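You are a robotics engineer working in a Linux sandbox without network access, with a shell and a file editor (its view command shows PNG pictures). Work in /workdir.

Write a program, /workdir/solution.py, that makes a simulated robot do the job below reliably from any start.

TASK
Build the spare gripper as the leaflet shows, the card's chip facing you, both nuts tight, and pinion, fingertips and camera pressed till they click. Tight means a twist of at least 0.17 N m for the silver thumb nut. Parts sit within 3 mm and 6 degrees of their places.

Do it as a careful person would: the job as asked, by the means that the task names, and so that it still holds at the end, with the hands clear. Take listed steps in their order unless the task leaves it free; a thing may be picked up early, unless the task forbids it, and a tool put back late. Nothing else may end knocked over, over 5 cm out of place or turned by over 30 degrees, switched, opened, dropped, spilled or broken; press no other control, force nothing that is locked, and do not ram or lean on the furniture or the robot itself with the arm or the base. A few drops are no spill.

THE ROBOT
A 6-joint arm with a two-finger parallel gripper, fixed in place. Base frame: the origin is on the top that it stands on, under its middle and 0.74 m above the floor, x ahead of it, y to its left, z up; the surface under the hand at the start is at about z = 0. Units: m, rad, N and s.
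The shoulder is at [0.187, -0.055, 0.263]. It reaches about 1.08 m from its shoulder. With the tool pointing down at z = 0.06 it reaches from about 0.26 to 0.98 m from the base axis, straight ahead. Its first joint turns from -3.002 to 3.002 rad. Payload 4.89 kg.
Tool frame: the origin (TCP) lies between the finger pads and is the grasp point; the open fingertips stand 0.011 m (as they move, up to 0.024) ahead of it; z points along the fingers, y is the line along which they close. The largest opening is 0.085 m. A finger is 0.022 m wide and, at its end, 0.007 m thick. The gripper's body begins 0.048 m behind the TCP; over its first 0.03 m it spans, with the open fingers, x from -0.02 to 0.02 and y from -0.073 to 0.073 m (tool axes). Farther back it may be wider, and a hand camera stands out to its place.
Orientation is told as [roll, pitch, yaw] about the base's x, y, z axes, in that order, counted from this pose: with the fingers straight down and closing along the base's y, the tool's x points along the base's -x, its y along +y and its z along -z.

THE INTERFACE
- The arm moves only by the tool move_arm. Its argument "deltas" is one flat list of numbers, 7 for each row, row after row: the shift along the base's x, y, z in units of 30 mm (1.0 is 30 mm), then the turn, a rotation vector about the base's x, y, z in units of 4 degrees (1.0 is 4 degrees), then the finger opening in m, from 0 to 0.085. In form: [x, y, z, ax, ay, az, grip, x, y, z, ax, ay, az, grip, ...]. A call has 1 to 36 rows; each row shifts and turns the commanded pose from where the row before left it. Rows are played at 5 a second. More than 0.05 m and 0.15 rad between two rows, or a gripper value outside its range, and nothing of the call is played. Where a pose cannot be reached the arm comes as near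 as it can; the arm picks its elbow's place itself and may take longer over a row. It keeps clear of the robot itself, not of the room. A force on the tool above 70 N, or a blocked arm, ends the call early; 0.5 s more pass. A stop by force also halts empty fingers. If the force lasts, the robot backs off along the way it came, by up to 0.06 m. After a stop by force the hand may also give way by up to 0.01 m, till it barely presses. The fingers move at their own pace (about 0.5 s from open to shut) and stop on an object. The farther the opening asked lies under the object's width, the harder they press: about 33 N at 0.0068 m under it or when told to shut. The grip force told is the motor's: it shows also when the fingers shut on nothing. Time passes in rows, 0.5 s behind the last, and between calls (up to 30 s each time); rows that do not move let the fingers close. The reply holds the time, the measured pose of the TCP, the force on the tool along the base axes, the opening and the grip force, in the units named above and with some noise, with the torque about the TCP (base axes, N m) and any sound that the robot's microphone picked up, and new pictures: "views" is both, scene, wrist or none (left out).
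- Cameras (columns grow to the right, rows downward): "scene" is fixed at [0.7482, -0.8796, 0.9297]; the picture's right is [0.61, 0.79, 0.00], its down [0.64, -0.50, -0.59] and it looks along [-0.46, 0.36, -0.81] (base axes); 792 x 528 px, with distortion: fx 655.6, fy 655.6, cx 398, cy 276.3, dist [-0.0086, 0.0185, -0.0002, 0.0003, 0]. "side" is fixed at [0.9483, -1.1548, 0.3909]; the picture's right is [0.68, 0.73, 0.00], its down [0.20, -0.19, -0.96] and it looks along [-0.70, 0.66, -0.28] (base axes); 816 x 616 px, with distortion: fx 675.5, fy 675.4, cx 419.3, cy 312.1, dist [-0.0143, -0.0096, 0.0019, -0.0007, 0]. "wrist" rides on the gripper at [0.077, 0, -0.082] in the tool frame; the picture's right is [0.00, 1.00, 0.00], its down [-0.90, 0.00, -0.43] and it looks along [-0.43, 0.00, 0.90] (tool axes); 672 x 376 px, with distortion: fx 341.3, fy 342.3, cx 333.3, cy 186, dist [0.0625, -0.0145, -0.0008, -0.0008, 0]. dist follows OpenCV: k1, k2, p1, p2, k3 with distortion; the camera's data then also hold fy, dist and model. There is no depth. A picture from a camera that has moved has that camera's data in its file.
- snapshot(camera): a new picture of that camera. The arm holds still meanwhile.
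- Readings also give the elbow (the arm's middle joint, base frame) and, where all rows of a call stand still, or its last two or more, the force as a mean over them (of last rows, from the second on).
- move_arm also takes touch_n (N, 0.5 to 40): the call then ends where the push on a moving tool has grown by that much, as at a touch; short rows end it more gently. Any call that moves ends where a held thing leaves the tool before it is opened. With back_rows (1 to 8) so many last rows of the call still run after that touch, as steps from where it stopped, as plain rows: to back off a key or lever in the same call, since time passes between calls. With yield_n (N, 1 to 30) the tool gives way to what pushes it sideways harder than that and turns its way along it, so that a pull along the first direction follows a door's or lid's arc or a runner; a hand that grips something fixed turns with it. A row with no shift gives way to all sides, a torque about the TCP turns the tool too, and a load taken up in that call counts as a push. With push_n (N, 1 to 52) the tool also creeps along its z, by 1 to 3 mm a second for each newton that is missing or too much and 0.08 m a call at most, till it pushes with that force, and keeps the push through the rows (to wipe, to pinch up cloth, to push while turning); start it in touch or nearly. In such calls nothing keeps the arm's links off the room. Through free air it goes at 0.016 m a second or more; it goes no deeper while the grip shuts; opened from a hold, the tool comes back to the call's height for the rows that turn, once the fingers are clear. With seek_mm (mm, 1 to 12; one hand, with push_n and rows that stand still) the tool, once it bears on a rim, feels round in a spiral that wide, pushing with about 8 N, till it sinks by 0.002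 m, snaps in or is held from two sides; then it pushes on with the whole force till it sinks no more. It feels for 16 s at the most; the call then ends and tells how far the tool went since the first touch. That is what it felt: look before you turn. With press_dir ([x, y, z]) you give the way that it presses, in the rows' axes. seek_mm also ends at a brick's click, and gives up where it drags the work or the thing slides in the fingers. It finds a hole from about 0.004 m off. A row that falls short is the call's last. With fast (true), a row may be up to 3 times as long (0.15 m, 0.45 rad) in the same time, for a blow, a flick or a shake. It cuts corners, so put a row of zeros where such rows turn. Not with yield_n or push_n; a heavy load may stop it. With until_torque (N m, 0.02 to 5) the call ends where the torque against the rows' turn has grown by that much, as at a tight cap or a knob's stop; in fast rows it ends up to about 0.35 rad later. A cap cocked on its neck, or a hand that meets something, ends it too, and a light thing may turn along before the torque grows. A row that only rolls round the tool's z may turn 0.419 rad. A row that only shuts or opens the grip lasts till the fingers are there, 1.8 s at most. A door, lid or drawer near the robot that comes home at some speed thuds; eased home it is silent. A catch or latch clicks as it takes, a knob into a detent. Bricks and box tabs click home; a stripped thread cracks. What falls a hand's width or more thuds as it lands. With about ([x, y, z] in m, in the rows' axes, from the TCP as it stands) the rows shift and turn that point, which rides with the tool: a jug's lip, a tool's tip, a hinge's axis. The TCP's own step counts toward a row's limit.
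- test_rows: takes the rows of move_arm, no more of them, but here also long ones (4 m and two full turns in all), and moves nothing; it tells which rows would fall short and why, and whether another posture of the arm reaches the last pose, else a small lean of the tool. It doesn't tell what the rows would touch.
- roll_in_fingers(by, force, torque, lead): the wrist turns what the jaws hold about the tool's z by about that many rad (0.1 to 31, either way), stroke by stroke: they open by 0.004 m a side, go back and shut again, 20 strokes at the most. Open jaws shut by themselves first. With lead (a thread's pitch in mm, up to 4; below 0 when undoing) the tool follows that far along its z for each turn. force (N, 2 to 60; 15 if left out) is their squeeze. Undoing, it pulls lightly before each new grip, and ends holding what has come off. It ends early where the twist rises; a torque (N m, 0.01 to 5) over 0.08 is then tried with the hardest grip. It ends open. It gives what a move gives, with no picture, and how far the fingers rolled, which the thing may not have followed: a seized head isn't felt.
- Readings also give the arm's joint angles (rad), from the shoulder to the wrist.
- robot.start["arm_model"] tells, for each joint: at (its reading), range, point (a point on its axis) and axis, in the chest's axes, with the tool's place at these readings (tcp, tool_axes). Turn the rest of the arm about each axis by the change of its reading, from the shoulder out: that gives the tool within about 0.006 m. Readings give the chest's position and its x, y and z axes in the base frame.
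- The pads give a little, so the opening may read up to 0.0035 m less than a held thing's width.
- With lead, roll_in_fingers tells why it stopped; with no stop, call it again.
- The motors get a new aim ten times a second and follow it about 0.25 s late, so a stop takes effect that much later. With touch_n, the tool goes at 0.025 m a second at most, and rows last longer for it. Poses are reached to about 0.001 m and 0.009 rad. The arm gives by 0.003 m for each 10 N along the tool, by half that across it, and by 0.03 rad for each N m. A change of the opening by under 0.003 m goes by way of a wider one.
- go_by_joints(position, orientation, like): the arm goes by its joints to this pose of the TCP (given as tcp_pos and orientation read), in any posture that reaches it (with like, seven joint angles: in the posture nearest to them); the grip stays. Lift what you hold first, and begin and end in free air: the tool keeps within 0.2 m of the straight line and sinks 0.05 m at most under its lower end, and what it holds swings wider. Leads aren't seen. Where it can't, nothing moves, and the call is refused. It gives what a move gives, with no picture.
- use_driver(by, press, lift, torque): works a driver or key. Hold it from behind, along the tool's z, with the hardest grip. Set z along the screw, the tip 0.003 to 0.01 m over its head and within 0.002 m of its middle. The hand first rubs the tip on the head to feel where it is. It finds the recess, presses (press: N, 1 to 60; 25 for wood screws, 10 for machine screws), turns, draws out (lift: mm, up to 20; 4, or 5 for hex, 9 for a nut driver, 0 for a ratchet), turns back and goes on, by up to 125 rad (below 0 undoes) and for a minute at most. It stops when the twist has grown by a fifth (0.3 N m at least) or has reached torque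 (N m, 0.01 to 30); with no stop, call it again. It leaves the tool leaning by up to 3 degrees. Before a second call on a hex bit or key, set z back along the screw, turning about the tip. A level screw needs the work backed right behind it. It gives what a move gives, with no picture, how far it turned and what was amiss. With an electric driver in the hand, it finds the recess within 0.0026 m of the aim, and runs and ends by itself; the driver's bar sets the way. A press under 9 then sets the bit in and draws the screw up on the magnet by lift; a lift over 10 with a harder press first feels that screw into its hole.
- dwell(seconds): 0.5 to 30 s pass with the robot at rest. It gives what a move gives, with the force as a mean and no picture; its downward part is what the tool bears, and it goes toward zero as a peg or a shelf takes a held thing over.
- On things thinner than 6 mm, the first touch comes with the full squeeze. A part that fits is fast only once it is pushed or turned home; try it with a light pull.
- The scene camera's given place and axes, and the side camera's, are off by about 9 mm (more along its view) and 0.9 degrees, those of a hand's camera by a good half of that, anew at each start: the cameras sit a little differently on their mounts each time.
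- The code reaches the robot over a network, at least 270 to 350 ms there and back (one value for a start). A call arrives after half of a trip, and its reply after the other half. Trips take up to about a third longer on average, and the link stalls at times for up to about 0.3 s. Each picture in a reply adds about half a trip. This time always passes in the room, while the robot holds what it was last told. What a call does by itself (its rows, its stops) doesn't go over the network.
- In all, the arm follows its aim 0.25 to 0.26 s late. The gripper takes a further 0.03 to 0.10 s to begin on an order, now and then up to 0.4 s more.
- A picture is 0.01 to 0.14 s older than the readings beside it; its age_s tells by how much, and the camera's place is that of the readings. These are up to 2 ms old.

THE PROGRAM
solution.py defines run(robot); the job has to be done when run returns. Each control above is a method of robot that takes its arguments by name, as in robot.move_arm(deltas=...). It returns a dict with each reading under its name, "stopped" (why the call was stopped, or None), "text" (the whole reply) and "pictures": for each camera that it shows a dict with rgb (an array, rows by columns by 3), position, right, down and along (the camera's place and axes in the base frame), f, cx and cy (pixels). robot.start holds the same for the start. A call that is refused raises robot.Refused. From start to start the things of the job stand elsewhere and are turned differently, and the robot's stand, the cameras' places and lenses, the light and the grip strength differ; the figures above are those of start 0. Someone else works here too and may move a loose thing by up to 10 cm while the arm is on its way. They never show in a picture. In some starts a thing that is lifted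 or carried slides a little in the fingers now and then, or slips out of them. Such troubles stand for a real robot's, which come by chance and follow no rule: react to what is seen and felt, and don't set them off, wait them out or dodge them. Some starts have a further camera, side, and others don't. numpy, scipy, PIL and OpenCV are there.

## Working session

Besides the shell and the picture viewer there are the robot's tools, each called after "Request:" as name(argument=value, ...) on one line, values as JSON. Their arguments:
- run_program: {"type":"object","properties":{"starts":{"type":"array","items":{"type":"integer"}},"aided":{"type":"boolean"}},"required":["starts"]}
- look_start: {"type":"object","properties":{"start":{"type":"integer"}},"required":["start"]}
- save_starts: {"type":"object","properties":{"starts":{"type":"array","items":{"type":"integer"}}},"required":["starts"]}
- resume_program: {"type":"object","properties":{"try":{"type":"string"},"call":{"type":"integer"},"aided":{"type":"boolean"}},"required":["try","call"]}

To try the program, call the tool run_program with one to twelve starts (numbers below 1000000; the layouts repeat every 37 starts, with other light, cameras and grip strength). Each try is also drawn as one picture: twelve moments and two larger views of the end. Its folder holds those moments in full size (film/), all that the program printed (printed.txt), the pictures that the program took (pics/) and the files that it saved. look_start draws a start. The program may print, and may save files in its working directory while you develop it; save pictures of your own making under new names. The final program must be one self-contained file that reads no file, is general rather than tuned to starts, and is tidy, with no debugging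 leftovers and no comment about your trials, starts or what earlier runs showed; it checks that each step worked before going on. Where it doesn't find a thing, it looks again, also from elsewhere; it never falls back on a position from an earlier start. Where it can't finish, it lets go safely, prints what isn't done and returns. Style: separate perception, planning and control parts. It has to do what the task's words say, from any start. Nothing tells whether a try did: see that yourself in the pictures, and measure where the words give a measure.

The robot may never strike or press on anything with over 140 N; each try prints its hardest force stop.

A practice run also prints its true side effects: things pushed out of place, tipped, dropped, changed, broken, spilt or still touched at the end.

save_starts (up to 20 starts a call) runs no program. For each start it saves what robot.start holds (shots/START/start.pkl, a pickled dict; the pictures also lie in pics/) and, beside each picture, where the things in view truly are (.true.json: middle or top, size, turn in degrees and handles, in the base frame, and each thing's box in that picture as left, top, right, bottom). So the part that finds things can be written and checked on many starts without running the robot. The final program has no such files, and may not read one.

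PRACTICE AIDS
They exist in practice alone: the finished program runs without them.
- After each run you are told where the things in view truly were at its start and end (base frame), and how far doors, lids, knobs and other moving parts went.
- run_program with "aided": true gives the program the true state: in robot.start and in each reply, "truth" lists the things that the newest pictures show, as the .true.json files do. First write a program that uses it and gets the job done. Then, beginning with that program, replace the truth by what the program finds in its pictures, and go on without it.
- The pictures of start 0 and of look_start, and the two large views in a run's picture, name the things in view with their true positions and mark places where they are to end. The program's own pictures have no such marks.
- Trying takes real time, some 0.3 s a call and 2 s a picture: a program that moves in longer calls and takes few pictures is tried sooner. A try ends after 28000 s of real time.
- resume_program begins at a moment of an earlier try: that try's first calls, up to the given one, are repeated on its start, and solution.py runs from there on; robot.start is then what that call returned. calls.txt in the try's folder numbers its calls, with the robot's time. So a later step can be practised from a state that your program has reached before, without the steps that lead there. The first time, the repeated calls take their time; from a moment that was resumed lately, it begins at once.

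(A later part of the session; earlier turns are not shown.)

```bash
cd /workdir && cat src/50_planning.py
```

```text
# ======================================================================================
# Planning: the leaflet's steps, and what is known of the bench
# ======================================================================================

@dataclass(eq=False)
class Step:
    name: str
    kind: Kind
    place: tuple  # x, y, z (mm) and yaw (degrees) in the housing's frame
    depth: float  # how far (mm) the part goes down its pin or into its socket
    fixing: str = "sits"
    reach: float = 1.0  # how near (mm) to the part's foot the fingertips may go there
    side: str = None  # the rack that the part slides with


STEPS = [
    Step("motor", MOTOR, (0, 0, 34, 0), 10, reach=11),
    Step("pinion", PINION, (0, 0, 63.5, 0), 7.5, "clicks"),
    Step("left spacer", SPACER, (0, -30, 62, 0), 31),
    Step("right spacer", SPACER, (0, 30, 62, 0), 31),
    Step("back roller", ROLLER, (-32, -35, 62, 0), 10),
    Step("front roller", ROLLER, (32, 35, 62, 0), 10),
    Step("left end stop", STOP, (0, -87, 62, 0), 10),
    Step("right end stop", STOP, (0, 87, 62, 0), 10),
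    Step("left rack", RACK, (5.5, -9.7, 62, 90), 12, side="left"),
    Step("right rack", RACK, (-5.5, 9.7, 62, -90), 12, side="right"),
    Step("cover", COVER, (0, 0, 74, 90), 19),
    Step("left nut", NUT, (0, -30, 82, 0), 11, "screws", reach=4),
    Step("right nut", NUT, (0, 30, 82, 0), 11, "screws", reach=4),
    Step("bracket", BRACKET, (56.2, 0, 34, 90), 18),
    Step("card", CARD, (-54, 0, 34, 90), 15, reach=29),
    Step("left finger", FINGER, (0, -61.6, 77, 90), 16, side="left"),
    Step("right finger", FINGER, (0, 61.6, 77, -90), 16, side="right"),
    Step("left fingertip", TIP, (0, -54.65, 136, 90), 14, "clicks", side="left"),
    Step("right fingertip", TIP, (0, 54.65, 136, 90), 14, "clicks", side="right"),
    Step("camera", CAMERA, (56.2, 0, 97, 90), 10, "clicks"),
]
THREAD_LENGTH = 6 * MM  # a nut that is set on its stud stands this far above its seat
THREAD_PITCH_MM = 1.0
NUT_TORQUE = 0.25


@dataclass
class World:
    housing: Thing = None
    done: list = field(default_factory=list)  # the names of the finished steps
    slides: dict = field(default_factory=lambda: {"left": 0.0, "right": 0.0})  # each rack's way from its place
    loose: list = field(default_factory=list)
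    scenery: list = field(default_factory=list)

    def goal(self, step):
        """The step's part in its place, with its rack as it stands now."""
        x, y, z = np.array(step.place[:3]) * MM
        local = upright(x, y + self.slides.get(step.side, 0.0), z, step.place[3] * DEG)
        return Thing(step.kind, self.housing.frame @ local)

    def mounted(self, side=None):
        return [self.goal(step) for step in STEPS if step.name in self.done and side in (None, step.side)]

    @property
    def things(self):
        return ([self.housing] if self.housing else []) + self.mounted() + self.loose + self.scenery

    @property
    def ceiling(self):
        """A level well over all that stands on the bench, the leaflet aside."""
        return 0.02 + max([HOUSING.shape.high[2]] + [thing.corners[:, 2].max() for thing in self.mounted() + self.loose])

    def free_spot(self):
        """The roomiest place on the bench in front of the housing."""
        grid = itertools.product(np.arange(0.0, 0.17, 0.02), np.arange(-0.24, 0.25, 0.02), (0.01,))
        spots = apply(self.housing.frame, list(grid))
        room = np.min([thing.distance(spots) for thing in self.things], axis=0)
        return spots[np.argmax(np.minimum(room, 0.09) - 0.1 * abs(norm(spots[:, :2]) - 0.62)), :2]


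# ======================================================================================
# Planning: poses that keep hand and arm clear
# ======================================================================================

HEADROOM = 0.012  # how far the hand and its load keep from what they pass
CARRY_LEVEL = 0.035  # parts are carried low, so that they don't fall far if they slip


class ArmModel:
    """The arm's joints, from the model that the robot gives."""

    GIRTHS = (0.095, 0.07, 0.06)  # the room that the forearm and the two wrist links need round their middle lines

    def __init__(self, start):
        model = start["arm_model"]
        real = [i for i, axis in enumerate(model["axis"]) if any(axis)]
        self.rest = np.array(model["at"])[real]
        self.limits = np.array(model["range"])[real] + (0.1, -0.1)
        self.limits[2, 0] += 0.11  # the elbow stays bent
        self.points = np.array(model["point"])[real] + start["chest position"]
        self.axes = unit(np.array(model["axis"])[real])
        self.tool = pose(np.add(model["tcp"], start["chest position"]))
        self.tool[:3, :3] = Rotation.from_matrix(np.array(model["tool_axes"]).T).as_matrix()

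    def joints_at(self, angles):
        """Points on the joints' axes, those axes, and the tool's pose."""
        moved, points, axes = np.eye(4), [], []
        for point, axis, change in zip(self.points, self.axes, angles - self.rest):
            points.append(apply(moved, point))
            axes.append(moved[:3, :3] @ axis)
            turn = pose(turn=axis * change)
            moved = moved @ shifted(turn, point - apply(turn, point))
        return np.array(points), np.array(axes), moved @ self.tool

    def angles_for(self, tool):
        """The joint angles for a tool pose, in the posture of the start and whatever their limits; or None."""
        bearings = [np.arctan2(*(frame[:2, 3] - self.points[0, :2])[::-1]) for frame in (self.tool, tool)]
        angles = self.rest.copy()
        angles[0] += wrap(bearings[1] - bearings[0])
        angles[-1] += wrap(bearings[1] - bearings[0] - yaw_of(tool) + yaw_of(self.tool))
        for _ in range(20):
            points, axes, reached = self.joints_at(angles)
            error = np.r_[tool[:3, 3] - reached[:3, 3], turn_between(reached, tool)]
            if norm(error) < 1e-3:
                return np.r_[angles[:-1], wrap(angles[-1])]
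            step = np.linalg.lstsq(np.c_[np.cross(axes, reached[:3, 3] - points), axes].T, error, rcond=None)[0]
            angles += step / max(1.0, abs(step).max() / 0.4)
        return None

    def solve(self, tool, things=()):
        """The joint angles for a tool pose. None if it is out of reach, or the arm would be too near the things."""
        angles = self.angles_for(tool)
        if angles is None or ((angles < self.limits[:, 0]) | (angles > self.limits[:, 1])).any():
            return None
        joints = self.joints_at(angles)[0][2:]
        spine = np.vstack([np.linspace(start, end, 20) for start, end in zip(joints, joints[1:])])
        girths = np.repeat(self.GIRTHS, 20)
        for thing in things:
            shape = thing.kind.shape
            if norm(spine - thing.middle).min() < shape.radius + girths.max():
                gaps = cdist(spine, apply(thing.frame, shape.surface_points)).min(1) - girths
                if gaps.min() < 0 or thing.distance(spine).min() < girths.min():
                    return None
        return angles if spine[:, 2].min() > girths.min() else None

    def spin(self, start, end):
        """The turn about the vertical that takes the hand from one pose to another within the wrist's range."""
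        direct = wrap(yaw_of(end) - yaw_of(start))
        before, after = self.angles_for(start), self.angles_for(end)
        if before is None or after is None or abs(direct) + norm(end[:2, 3] - start[:2, 3]) < 0.05:
            return direct
        change = after - before
        return direct + 2 * np.pi * round((change[0] - change[-1] - direct) / (2 * np.pi))


def hand_at(tool, opening):
    return [Thing(jaws_at(round(opening / MM)), tool), Thing(PALM, tool)]


def lowest(things):
    return min(thing.corners[:, 2].min() for thing in things)


def room_between(movers, things, enough):
    """The smallest gap between two groups of things, as far as it is under what is enough."""
    least = enough
    for pair in itertools.product(movers, things):
        if norm(pair[0].middle - pair[1].middle) > pair[0].kind.shape.radius + pair[1].kind.shape.radius + least:
            continue
        for one, other in (pair, pair[::-1]):
            shape = other.kind.shape
            points = apply(inverse(other.frame) @ one.frame, one.kind.shape.surface_points)
            near = ((points > shape.low - least) & (points < shape.high + least)).all(1)
            if near.any():
                least = min(least, float(shape.distance(points[near]).min()))
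    return least


def lift_over(movers, things, margin):
    """How far one group of things must rise till nothing of another is over it, or within the margin of it."""
    lift = 0.0
    for mover, thing in itertools.product(movers, things):
        if norm((mover.middle - thing.middle)[:2]) < mover.kind.shape.radius + thing.kind.shape.radius + margin:
            for one, other, up in ((mover, thing, 1), (thing, mover, -1)):
                points = apply(inverse(other.frame) @ one.frame, one.kind.shape.sparse_points)
                lift = max(lift, other.kind.shape.way_out(points, up * other.frame[2, :3], margin))
    return lift


def overhead(tool, movers, level, things=()):
    """The pose above the tool's at which the movers that ride with it are over a level, and well over the things."""
    return raised(tool, max(level - lowest(movers), lift_over(movers, things, HEADROOM)))


def blend(start, end, share, spin=0.0):
    """A pose on the straight way between two, turning by spin about the vertical."""
    rest = turn_between(start, upright(0, 0, 0, -spin) @ end)
    frame = upright(0, 0, 0, share * spin) @ pose(turn=share * rest) @ start
    frame[:3, 3] = start[:3, 3] + share * (end[:3, 3] - start[:3, 3])
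    return frame


def course(stops, longest, softly=True):
    """The poses of a move through the stops, with short steps at its ends."""
    marks = np.cumsum([0] + [max(norm(end[:3, 3] - start[:3, 3]), 0.3 * norm(turn_between(start, end)), 1e-7)
                             for start, end in zip(stops, stops[1:])])
    poses, done = [], 0.0
    while done < marks[-1]:
        done += min(longest, 0.35 * done + 1.5 * MM, 0.5 * (marks[-1] - done) + (0.4 if softly else 4) * MM)
        place = np.interp(done, marks, np.arange(len(marks)))
        leg = min(int(place), len(stops) - 2)
        poses.append(blend(stops[leg], stops[leg + 1], place - leg))
    return poses


def crossing(model, world, start, end, above):
    """The poses by which the hand goes from over one pose to over another. above(tool) tells how high it must be."""
    spin = model.spin(start, end)
    turn = abs(spin) + norm(turn_between(start, upright(0, 0, 0, -spin) @ end))
    shares = np.linspace(0, 1, 2 + int((norm(end[:2, 3] - start[:2, 3]) + 0.1 * turn) / HEADROOM))
    tools = [above(shifted(tool, (0, 0, -tool[2, 3]))) for share in shares for tool in [blend(start, end, share, spin)]]
    for i, tool in enumerate(tools):
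        higher = (raised(tool, lift) for lift in np.arange(0, 0.2, 0.02))
        tools[i] = next((other for other in higher if model.solve(other, world.scenery) is not None), tool)
    needed = np.array([tool[2, 3] for tool in tools])
    needed[[0, -1]] = np.maximum(needed[[0, -1]], (start[2, 3], end[2, 3]))
    heights = (needed - 1.5 * HEADROOM * abs(np.subtract.outer(range(len(tools)), range(len(tools))))).max(1)
    heights = np.minimum(np.maximum.accumulate(heights), np.maximum.accumulate(heights[::-1])[::-1])
    return [raised(tool, height - tool[2, 3]) for tool, height in zip(tools, heights)]


def viewpoints(model, mount, target, distance, angles, things):
    """Free tool poses, with the given yaws and leans, at which the wrist camera looks at a point."""
    for yaw, lean in angles:
        tool = tool_pose((0, 0, 0), yaw, lean)
        for further in (0.0, 0.04, 0.08):
            placed = shifted(tool, target - apply(tool @ mount, (0, 0, distance + further)))
            hand = hand_at(placed, WIDE_OPEN)
            if lowest(hand) > 0.03 and room_between(hand, things, 0.02) > 0.015:
                if model.solve(placed, things) is not None:
                    yield placed
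                    break


# ======================================================================================
# Planning: grips, and ways to take a part from where it lies to where it should be
# ======================================================================================

WIDE_OPEN = 0.085
PAD_HALF_WIDTH = 11 * MM
PAD_ENGAGED = 19 * MM  # no more of the pads' length is used
MOST_LEAN = 61 * DEG
SET_DOWN_DROP = 6 * MM  # a part that is turned over may be let go this far above the bench
FIRM, BARE = 3 * MM, 0.7 * MM  # how far within the pads' rims a part should be, and must be


@dataclass(eq=False)
class Grip:
    kind: Kind
    width: float
    tool: np.ndarray  # in the part's frame
    contact: np.ndarray  # the middle of what the pads touch, in the part's frame
    merit: float = 0.0

    def part_at(self, tool):
        return Thing(self.kind, tool @ inverse(self.tool))

    def pivot_at(self, tool):
        """The contact, with the tool's axes."""
        return tool @ pose(apply(inverse(self.tool), self.contact))

    def as_seen(self, tool, part):
        """The grip with the part seen so: the pads leave it free only to slide and swing in their plane."""
        planned, seen = inverse(self.tool), inverse(tool) @ part.frame
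        frame = pose(turn=turn_between(planned, seen) * (0, 1, 0)) @ planned
        frame = shifted(frame, (apply(seen, self.contact) - apply(frame, self.contact)) * (1, 0, 1))
        return replace(self, tool=inverse(frame))

    def turned_round(self):
        half = upright(0, 0, 0, np.pi)
        return replace(self, tool=half @ self.tool, contact=apply(half, self.contact))


@dataclass(eq=False)
class Pinch:
    """Two opposite sides of a part that the pads can hold (in mm and degrees)."""
    kind: Kind
    width: float
    breadth: float  # 0 for a round side
    heights: tuple
    yaw: float = 0  # the pads close along the part's y, turned by this
    middle: tuple = (0, 0)
    on_a_shoulder: bool = False  # the part is wider below these sides
    merit: float = 0.0

    @cached_property
    def patch(self):
        """Points midway between the two sides."""
        across = np.linspace(-0.5, 0.5, 1 + 2 * round(self.breadth / 2)) * self.breadth
        grid = itertools.product(across, (0,), np.linspace(*self.heights, 24))
        return apply(upright(*self.middle, 0, self.yaw * DEG), list(grid)) * MM

    def attitudes(self):
        """The tool's axes, in the part's frame, for pads that come from all round."""
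        flips = (0, 180) if self.kind.period > np.pi else (0,)
        leans = range(-70, 71, 10) if self.on_a_shoulder else range(-180, 180, 10)
        return [tool_pose((0, 0, 0), (self.yaw + flip) * DEG, lean * DEG) for flip in flips for lean in leans]

    def grips(self, attitude, floors, least_hold):
        """Grips with these axes whose fingertips stay above the floors (planes in the part's frame)."""
        axes, middle, width = attitude[:3, :3], self.patch.mean(0), self.width * MM
        across, _, along = ((self.patch - middle) @ axes).T
        floors = np.array(floors + [(0, 0, 1, -(self.heights[0] + 1) * MM)] * self.on_a_shoulder)
        rim = np.array(list(itertools.product((-PAD_HALF_WIDTH, PAD_HALF_WIDTH), (-1, 1), (0,))))
        rim[:, 1] *= width / 2 + 10 * MM
        for aside in np.array([0, -3, 3, -6, 6, -10, 10, -15, 15]) * MM:
            inside = PAD_HALF_WIDTH - abs(across - aside)
            if inside.max() < least_hold:
                continue
            heights = (middle + (rim + (aside, 0, 0)) @ axes.T) @ floors[:, :3].T + floors[:, 3]
            deepest = min(along[inside > 0].min() + PAD_ENGAGED, (heights / -(floors[:, :3] @ axes[:, 2])).min())
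            for tip in deepest - np.array([0, 3.5, 8]) * MM:
                holds = np.minimum(inside, tip - along)
                if holds.max() >= least_hold:
                    tool = shifted(attitude, middle + axes @ (aside, 0, tip - fingertip_lead(width)))
                    merit = self.merit + (holds.max() - 0.3 * abs(aside) - 0.4 * (deepest - tip)) / (10 * MM)
                    yield Grip(self.kind, width, tool, self.patch[holds > 0].mean(0), merit)


PINCHES = [
    Pinch(MOTOR, 24.6, 0, (0, 27.5)),
    Pinch(PINION, 23.5, 0, (0, 8.9)),
    Pinch(SPACER, 13.7, 0, (0, 11.4)),
    Pinch(ROLLER, 15.6, 0, (0, 8.3)),
    Pinch(STOP, 13.85, 0, (0, 13.2)),
    Pinch(RACK, 11.6, 11.3, (14.6, 30.6), 90, (-56.9, 5.5), on_a_shoulder=True),
    Pinch(RACK, 34.4, 19.85, (0, 14.6), 0, (-57, -0.2), merit=-0.4),
    Pinch(RACK, 9.65, 30, (0, 9.6), 0, (-8, -12.6), merit=-0.6),
    Pinch(COVER, 55.7, 60, (0, 7.7)),
    Pinch(NUT, 23.9, 0, (6.6, 16.8)),
    Pinch(BRACKET, 17, 27.5, (59.2, 63.4)),
    Pinch(BRACKET, 27.5, 17, (59.2, 63.4), 90, merit=-0.3),
    Pinch(CARD, 35.8, 1.6, (0, 45.7), 90),
    Pinch(FINGER, 19.5, 16, (35, 59.35), 0, (5, 0)),
    Pinch(FINGER, 7.6, 13.4, (59.35, 72.6), 90, (6.95, 0), on_a_shoulder=True, merit=-0.1),
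    Pinch(TIP, 15.7, 21.9, (0, 23.15), 90),
    Pinch(TIP, 21.9, 15.7, (0, 23.15), merit=-0.1),
    Pinch(CAMERA, 23.1, 38.8, (0, 28.1)),
    Pinch(CAMERA, 38.8, 23.1, (9, 28.1), 90, merit=-0.3),
]


def symmetries(kind, round_step=15 * DEG):
    """The turns that leave a thing as it was."""
    turns = [upright(0, 0, 0, yaw) for yaw in np.arange(0, 2 * np.pi - 0.01, kind.period or round_step)]
    over = pose((0, 0, kind.shape.high[2]), (np.pi, 0, 0))
    return turns + [turn @ over for turn in turns if kind.reversible]


@dataclass(eq=False)
class Site:
    """Where a part lies or is to be put: the poses that count as the same, and how low the fingertips may go."""
    part: Thing
    frames: np.ndarray
    floor: float
    step: Step = None  # the step whose place this is

    def frames_for(self, attitude):
        """The poses at which a tool with these axes in the part's frame comes from above and closes level."""
        tools = self.frames @ attitude
        rolls = np.where(-tools[:, 2, 2] > np.cos(MOST_LEAN), abs(tools[:, 2, 1]), 1.0)
        return list(self.frames[rolls < min(rolls.min() + 0.02, 0.45)])

    def floor_in(self, frame):
        return frame[2] - (0, 0, 0, self.floor)


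def site_of(part):
    thickness = np.ptp(part.corners[:, 2])
    floor = max(0.0, lowest([part])) + min(MM, 0.1 * thickness)
    return Site(part, part.frame @ np.array(symmetries(part.kind)), floor)


def targets(world, step):
    """Where a part for the step may be put: its place, else a free spot, as nearly upright as can be."""
    kind, goal = step.kind, world.goal(step)
    yield Site(goal, goal.frame @ np.array(symmetries(kind)), goal.frame[2, 3] + step.reach * MM, step)
    for rest in sorted(kind.rests, key=slant_of)[0 if kind.stands else 1:]:
        centred = shifted(rest, (0, 0, SET_DOWN_DROP) - apply(rest, kind.shape.middle) * (1, 1, 0))
        spot = world.free_spot()
        frames = np.array([upright(*spot, 0, yaw) @ centred @ turn
                           for yaw in np.arange(0, 360, 30) * DEG for turn in symmetries(kind, np.pi)])
        yield Site(Thing(kind, frames[0]), frames, 2 * MM)


@dataclass(eq=False)
class Stance:
    """The hand at a part, before it closes or after it has opened."""
    site: Site
    part: Thing
    grip: Grip
    opening: float
    merit: float

    @property
    def tool(self):
        return self.part.frame @ self.grip.tool


PICK_GAPS, PUT_GAPS = (6 * MM, 3.5 * MM), (2.5 * MM,)
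BEST_STANCE = 0.5


def reachable(model, world, site, grip):
    """The site's poses at which the arm can come down with this grip, each with a merit for the wrist's slack."""
    things, ceiling = world.things, world.ceiling
    for frame in site.frames_for(grip.tool):
        tool = frame @ grip.tool
        angles = model.solve(tool, things)
        high = overhead(tool, hand_at(tool, grip.width), ceiling)
        if angles is not None and model.solve(high, world.scenery) is not None:
            yield frame, -0.02 * angles[-1] ** 2


def stances(world, site, frames, grip, gaps):
    """The ways to put the hand round the part at these poses without touching anything, the best first."""
    others = site.part.apart_from(world.things)
    enough = gaps[0] + 2 * MM
    found = []
    for (frame, slack), gap in itertools.product(frames, gaps):
        tool, opening = frame @ grip.tool, grip.width + 2 * gap
        jaws, palm = hand_at(tool, opening)
        if lowest([jaws]) < -0.2 * MM or lowest([palm]) < 5 * MM:
            continue
        room = room_between([jaws, palm], others, min(enough, gap + 2 * MM))
        if room > 0.3 * MM and lift_over([jaws, palm], others, 0.0) == 0:
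            merit = BEST_STANCE * np.sqrt(room / enough) + slack
            found.append(Stance(site, site.part.at(frame), grip, opening, merit))
    return sorted(found, key=lambda stance: -stance.merit)


def best_first(entries):
    """Yields results by merit. An entry is (merit, result), or (highest merit, function giving more entries)."""
    queue, order = [], itertools.count()
    while True:
        for merit, item in entries:
            heapq.heappush(queue, (-merit, next(order), item))
        if not queue:
            return
        item = heapq.heappop(queue)[2]
        entries = item() if callable(item) else ()
        if not callable(item):
            yield item


def transfers(model, world, parts, target, least_hold):
    """Stances for picking up one of the parts so that it can be put at the target, the best first."""
    def with_grip(source, picks, puts, grip, merit):
        if room_between(hand_at(grip.tool, grip.width + 3 * MM), [Thing(grip.kind, np.eye(4))], MM) < 0.3 * MM:
            return []
        return [(merit + put.merit + pick.merit, pick) for put in stances(world, target, puts, grip, PUT_GAPS)[:1]
                for pick in stances(world, source, picks, grip, PICK_GAPS)[:4]]

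    def with_attitude(source, grips, cost):
        picks = list(reachable(model, world, source, grips[0]))
        puts = list(reachable(model, world, target, grips[0])) if picks else []
        if not puts:
            return []
        best = 2 * BEST_STANCE + sum(max(slack for _, slack in frames) for frames in (picks, puts))
        return [(grip.merit - cost + best, partial(with_grip, source, picks, puts, grip, grip.merit - cost))
                for grip in grips[:10]]

    entries = []
    for source, pinch in itertools.product(map(site_of, parts), PINCHES):
        for attitude in pinch.attitudes() if pinch.kind is source.part.kind else ():
            ends = [(site, frame) for site in (source, target) for frame in site.frames_for(attitude)[:1]]
            floors = [site.floor_in(frame) for site, frame in ends]
            grips = list(pinch.grips(attitude, floors, least_hold)) if len(ends) == 2 else []
            if grips:
                grips.sort(key=lambda grip: -grip.merit)
                leans = np.array([lean_of(frame @ attitude) for _, frame in ends])
                cost = (leans + leans ** 2).sum()
                entries.append((grips[0].merit - cost + 2 * BEST_STANCE, partial(with_attitude, source, grips, cost)))
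    return best_first(entries)


def picks_for(model, world, step):
    """Stances for picking up a part for the step: straight for its place if that can be, else for a free spot."""
    parts = [thing for thing in world.loose if thing.kind is step.kind]
    for least_hold in (FIRM, BARE) if step.kind.stands else (BARE,):
        for target in targets(world, step):
            yield from transfers(model, world, parts, target, least_hold)


def puts_for(model, world, sites, grip):
    """Stances for putting a held part down at the first of the sites that allows it."""
    for site in sites:
        yield from stances(world, site, list(reachable(model, world, site, grip)), grip, PUT_GAPS)[:4]
```

```bash
cd /workdir && cat src/60_arm.py src/65_lookout.py
```

```text
# ======================================================================================
# Control: the arm
# ======================================================================================

GIVE = np.array([0.15, 0.15, 0.3]) * MM  # how far each newton bends the downward tool aside


class Trouble(Exception):
    """The job can't be finished."""


class Hindered(Exception):
    """A move didn't get through, or a grip didn't take; it may be tried anew."""


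class Lost(Exception):
    """A part is no longer where it was known to be; it should be near this place."""

    def __init__(self, place):
        self.place = np.array(place)


class Arm:
    """Moves the arm by rows, and keeps track of the pose that those rows have commanded."""

    def __init__(self, robot, world):
        self.robot, self.world = robot, world
        self.reply = robot.start
        self.model = ArmModel(robot.start)
        self.aim = self.tool
        self.doubt = 1.0
        self.asked_opening = WIDE_OPEN
        self.held = None  # the grip on the part in the hand
        self.fastened = False  # a nut was felt to get tight, or a catch heard to take and not to come loose

    @property
    def tool(self):
        turn = Rotation.from_euler("xyz", self.reply["orientation"]).as_rotvec()
        return pose(self.reply["tcp_pos"], turn) @ FINGERS_DOWN

    @property
    def opening(self):
        return self.reply["opening"]

    @property
    def force(self):
        return np.array(self.reply.get("mean force", self.reply["force"]))

    @property
    def part(self):
        return self.held.part_at(self.tool)

    def carried(self, tool):
        """The hand, and what it holds, at a pose."""
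        if self.held:
            return hand_at(tool, self.held.width) + [self.held.part_at(tool)]
        return hand_at(tool, self.asked_opening)

    def _call(self, control, **arguments):
        try:
            self.reply = control(**arguments)
        except self.robot.Refused as refusal:
            raise Hindered(refusal) from None
        trace_reply(self.reply)  # DEV
        for line in self.reply["text"].splitlines():
            for sound in re.findall("snap|pop", line) if line.startswith("heard") else ():
                self.fastened = sound == "snap"

    def _deltas(self, poses):
        rows = [[*(end[:3, 3] - start[:3, 3]) / 0.03, *turn_between(start, end) / (4 * DEG), self.asked_opening]
                for start, end in zip([self.aim] + poses, poses)]
        return [float(number) for row in rows for number in row]

    def _track(self):
        """Brings the aim toward what the readings tell of it; they lie about half a millimetre apart."""
        load = self.force if norm(self.force) > 2.5 else np.zeros(3)
        error = self.tool[:3, 3] - GIVE * load - self.aim[:3, 3]
        gain = 1.0 if norm(error) > 3 * MM else self.doubt / (self.doubt + 1)
        self.doubt = min(1.0, self.doubt * (1 - gain) + 0.15) if gain < 1 else 1.0
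        self.aim = shifted(self.aim, gain * error)
        if norm(turn_between(self.aim, self.tool)) > 0.015:
            self.aim[:3, :3] = self.tool[:3, :3]

    def play(self, poses, still=0, picture=False, **options):
        """Runs through the poses, then stands for some rows. True if nothing stopped the arm."""
        poses = list(poses)
        poses += [poses[-1] if poses else self.aim] * (still + picture)
        while poses:
            batch, poses = poses[:36], poses[36:]
            views = "wrist" if picture and not poses else "none"
            self._call(self.robot.move_arm, deltas=self._deltas(batch), views=views, **options)
            self.aim = batch[-1]
            if self.reply["stopped"] or "push_n" in options:
                self.doubt = 1e3
                break
        self._track()
        if self.held and (self.opening < 0.3 * self.held.width or "left the tool" in (self.reply["stopped"] or "")):
            place, self.held = self.part.middle, None
            raise Lost(place)
        return not self.reply["stopped"]

    @property
    def stride(self):
        return 0.025 if self.held else 0.04

    def move(self, target, **options):
        return self.play(course([self.aim, target], 5 * MM if "touch_n" in options else self.stride), **options)

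    def above(self, tool):
        """The pose over this one at which the hand is clear: with a load just so, without one over everything."""
        if self.held:
            return overhead(tool, self.carried(tool), CARRY_LEVEL, self.world.things)
        return overhead(tool, self.carried(tool), self.world.ceiling, self.world.scenery)

    def rise(self, **options):
        if not self.move(self.above(self.aim), **options):
            raise Hindered(self.reply["stopped"])

    def can_travel(self, target):
        """Asks the robot whether it could travel to the pose."""
        across = crossing(self.model, self.world, self.aim, target, self.above)
        poses = across[::1 + len(across) // 30] + [across[-1], target]
        try:
            return "fall short" not in self.robot.test_rows(deltas=self._deltas(poses))["text"]
        except self.robot.Refused:
            return False

    def travel(self, target, opening=None, **options):
        """Up, across and down to the target; empty fingers take the given opening once they are clear."""
        if opening is not None and self.above(self.aim)[2, 3] > self.aim[2, 3] + 0.01:
            self.rise()
        self.asked_opening = self.asked_opening if opening is None else opening
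        across = crossing(self.model, self.world, self.aim, target, self.above)
        poses = [step for stops in ([self.aim, across[0]], across, [across[-1], target])
                 for step in course(stops, self.stride, softly=abs(stops[-1] - target).max() < 0.01)]
        if not self.play(poses, **options):
            raise Hindered(self.reply["stopped"])

    def settle(self, target, point=(0, 0, 0), within=0.35 * MM):
        """Small moves till a point that rides with the tool is where the target would have it."""
        for _ in range(4):
            error = apply(target, point) - apply(self.tool, point)
            if norm(error[:2]) < within and abs(error[2]) < 0.7 * MM:
                break
            if not self.play([shifted(self.aim, 0.75 * error)], touch_n=6):
                break

    def set_opening(self, opening, **options):
        self.asked_opening = float(np.clip(opening, 0.0, WIDE_OPEN))
        self.play([], still=3, **options)

    def let_go(self, gap):
        self.held = None
        self.set_opening(self.opening + 2 * gap)

    def lower(self, way, force):
        """Goes slowly down till it touches. True if it did."""
        return not self.play([raised(self.aim, -drop) for drop in np.arange(2 * MM, way + MM, 2 * MM)], touch_n=force)

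    def push(self, force, rows=5, **options):
        """Pushes downward. Returns how far the tool sank."""
        before = self.tool[2, 3]
        self.play([], still=rows, push_n=force, press_dir=[0.0, 0.0, -1.0], **options)
        return before - self.tool[2, 3]

    def ease(self):
        """Takes the load off the tool without moving what it holds."""
        self.play([], still=3)
        for _ in range(4):
            if norm(self.force) < 1.8:
                break
            self.play([shifted(self.aim, 0.9 * GIVE * self.force)], still=3)

    def screw(self, angle, torque, pitch_mm):
        """Turns what lies between the fingers along its thread, at most till the twist rises to the torque."""
        self._call(self.robot.roll_in_fingers, by=angle, force=15, torque=torque, lead=pitch_mm)
        self.asked_opening = min(WIDE_OPEN, self.opening)
        self.doubt = 1e3
        self._track()
        self.fastened = angle > 0 and "rose to the torque" in (self.reply["stopped"] or "")

    def picture(self):
        """The wrist camera's picture of this moment."""
        if "wrist" not in (self.reply.get("pictures") or {}):
            self.play([], picture=True)
        return self.reply["pictures"]["wrist"]


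# ======================================================================================
# Control: taking the wrist camera to where it can see
# ======================================================================================

LOOSE = {COVER: 1, HOLDER: 1, FINGER: 2, MOTOR: 1, PINION: 1, SPACER: 2, STOP: 2, CAMERA: 1, TIP: 2, RACK: 2,
         NUT: 2, ROLLER: 2}
WORK_RADIUS = 0.5  # the kit lies this near to the housing
PLUMB = 25.5 * DEG  # with the tool leaning so, the wrist camera looks straight down
DOWNWARD = [(yaw * DEG, lean) for lean in (PLUMB, PLUMB / 2, 0) for yaw in (0, -180, -90)]
ASLANT = [(yaw * DEG, lean) for lean in (0, PLUMB / 2) for yaw in (-90, -180, 0)]
# Points in the housing's frame from over which the whole work area is seen, and others between them.
STATIONS = [(-0.08, -0.28), (0.13, -0.33), (0.13, -0.11), (0.13, 0.11), (0.13, 0.33), (-0.04, 0.2)]
FURTHER_STATIONS = [(-0.08, 0.12), (0.03, 0.3), (0.12, 0.2), (0.16, 0), (0.1, -0.22), (0.03, -0.4), (-0.08, -0.15)]


class Lookout:
    """Takes pictures from fitting places, and tells the world what they show."""

    def __init__(self, arm, world, start):
        self.arm, self.world = arm, world
        scene = View(start["pictures"]["scene"])
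        self.bench_middle = scene.points_at(scene.centre, 0.0)[0]
        self.mount = inverse(arm.tool) @ View(start["pictures"]["wrist"]).told
        self.correction = np.eye(4)

    @property
    def work_area(self):
        return Zone(self.world.housing.middle, WORK_RADIUS)

    def look(self):
        picture = self.arm.picture()
        return View(picture, hand_at(self.arm.tool, self.arm.opening)[:1], self.correction)

    def look_at(self, target, distance, angles):
        """A list of one view of a point, with the first of the yaws and leans that the arm can take; or of none."""
        for tool in viewpoints(self.arm.model, self.mount, np.array(target), distance, angles, self.world.things):
            if self.arm.can_travel(tool):
                self.arm.travel(tool, WIDE_OPEN, picture=True)
                return [self.look()]
        return []

    def look_round(self, target, distance=0.19, leans=(-15 * DEG, 0, 15 * DEG)):
        """Views of a point from three sides, the side that is nearest for the wrist first."""
        sides = np.array([30, -80, -190]) * DEG + np.arctan2(target[1], target[0]) + 67 * DEG
        backward = self.arm.model.spin(self.arm.aim, tool_pose(self.arm.aim[:3, 3], sides[1])) > 0
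        return [view for side in (sides[::-1] if backward else sides) for view in self.look_at(
            target, distance, [(side + off * DEG, lean) for lean in leans for off in (0, -25, 25)])]

    def look_over(self, stations, angles):
        return [view for x, y in stations
                for view in self.look_at(apply(self.world.housing.frame, (x, y, 0)), 0.34, angles)]

    def calibrate(self, housing, views, reaches):
        """Fits the housing, and with it how the wrist camera really sits on its mount."""
        housing = fit(housing, views, self.world.loose, camera_freedom=CAMERA_PLAY, reaches=reaches)
        self.correction = inverse(views[0].told) @ views[0].camera
        return housing

    def find_housing(self):
        """Finds the housing, and returns views from all round it."""
        for shift in ((0, 0), (0, 0.25), (0, -0.25), (0.2, 0), (-0.15, 0), (0.1, 0.1), (0.1, -0.1)):
            views = self.look_at(self.bench_middle + (*shift, 0), 0.48, DOWNWARD)
            found = detect(HOUSING, views, [], Zone(self.bench_middle, 1.0), least=0.3)
            if not found:
                continue
            housing = self.calibrate(found[0], views, (6, 4, 3, 2))
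            for yaw in (0, -60, -120, -180, -240):
                views += self.look_at(apply(housing.frame, (0, 0, 0.055)), 0.215, [(yaw * DEG, 0)])
                housing = self.calibrate(housing, views, (25, 6, 3, 2))
            ways = [fit(housing.at(housing.frame @ upright(0, 0, 0, yaw)), views, reaches=(2,)) for yaw in (0, np.pi)]
            housing = self.calibrate(likeliest(ways, views), views, (3, 2, 1.5))
            trace("housing", housing.frame[:3, 3] / MM, yaw_of(housing.frame) / MM, [support(housing, [v]) for v in views])  # DEV
            if len(views) > 3 and support(housing, views) > 0.5:
                self.world.housing = housing
                return views
            self.correction = np.eye(4)
        raise Trouble("the housing was not found")

    def survey(self):
        """Finds the housing, the leaflet and the loose parts."""
        world = self.world
        near = self.find_housing()
        views = self.look_at(apply(world.housing.frame, (-0.17, -0.03, 0)), 0.5, DOWNWARD)
        world.scenery = find_leaflet(views, world.housing)
        views += self.look_over(STATIONS, DOWNWARD)
        world.housing = self.calibrate(world.housing, near + views, (6, 4, 3, 2, 1.5, 1.5))
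        world.scenery = find_leaflet(views, world.housing) or world.scenery
        if not self.find_parts(views):
            trace("SECOND ROUND", [t.kind.name[:4] for t in world.loose])  # DEV
            views += self.look_over(FURTHER_STATIONS, ASLANT)
            self.find_parts(views)
        trace("survey", world.housing.frame[:2, 3] / MM, yaw_of(world.housing.frame) / MM, len(world.loose), [f"{t.kind.name[:4]}{support(t, views, world.things):.2f}" for t in world.loose + world.scenery])  # DEV
        for view in near: keep("housing", view, [world.housing])  # DEV
        for view in views: keep("survey", view, world.things)  # DEV

    def find_parts(self, views):
        """Adds the parts that are still missing from the world. True if none is missing now."""
        world, complete = self.world, True
        for kind, count in LOOSE.items():
            missing = count - sum(thing.kind is kind for thing in world.loose)
            found = detect(kind, views, world.things, self.work_area, missing) if missing else []
            complete &= len(found) == missing
            world.loose += filled_holder(found[0], views, world.things) if found and kind is HOLDER else found
        return complete

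    def search(self, kind, place):
        """Looks for a part that is not among the known ones, near a place first, and adds it to the world."""
        if kind in SLOTS and self.find_in_holder(kind):
            return
        spot = np.array([place[0], place[1], 0.005])
        rounds = [(lambda: self.look_at(spot, 0.3, DOWNWARD), Zone(spot, 0.2)),
                  (lambda: self.look_round(spot, 0.24), Zone(spot, 0.2)),
                  (lambda: self.look_over(STATIONS, DOWNWARD), self.work_area),
                  (lambda: self.look_over(FURTHER_STATIONS, ASLANT), self.work_area)]
        for look, zone in rounds:
            views = look()
            for view in views: keep("search", view, [Thing(kind, pose(spot))], self.world.things)  # DEV
            for guess in detect(kind, views, self.world.things, zone, 2, kind.rests, least=0.4):
                part = self.examine(guess)
                if part:
                    self.world.loose.append(part)
                    return
        raise Trouble(f"the {kind.name} was not found")

    def find_in_holder(self, kind):
        """Adds the card or the bracket to the world if it stands in the holder, which may have been moved."""
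        world = self.world
        holder = next((thing for thing in world.loose if thing.kind is HOLDER), None)
        place = (holder or world.housing).middle
        views = self.look_round(place + (0, 0, 0.02)) if holder else []
        if holder is None or support(fit(holder, views, world.things), views, world.things) < 0.4:
            inmates = [thing for thing in world.loose if holder and thing.kind in SLOTS and overlap(thing, holder)]
            world.loose = [thing for thing in world.loose if thing is not holder and thing not in inmates]
            self.search(HOLDER, place)
            holder = world.loose[-1]
            world.loose += [in_slot(holder, inmate.kind) for inmate in inmates]
            views = self.look_round(holder.middle + (0, 0, 0.02))
        part = refit(in_slot(holder, kind), views, world.things)
        trace("  in holder", kind.name, support(part, views, world.things))  # DEV
        for view in views: keep("holder", view, [part], world.things)  # DEV
        if support(part, views, world.things) < 0.35:
            return False
        world.loose.append(part)
        return True

    def examine(self, guess):
        """How a part really lies, from close views all round it. None if they don't bear it out."""
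        known = self.world.things
        views = self.look_round(guess.middle)
        found = detect(guess.kind, views, known, Zone(guess.middle, 0.03), 1, guess.kind.rests, least=0.45)
        trace("  examine", guess.kind.name, guess.middle / MM, guess.frame[2, :3], [(t.middle / MM, t.frame[2, :3], support(t, views, known)) for t in found])  # DEV
        for view in views: keep("examine", view, found or [guess], known)  # DEV
        return found[0] if found else None
```

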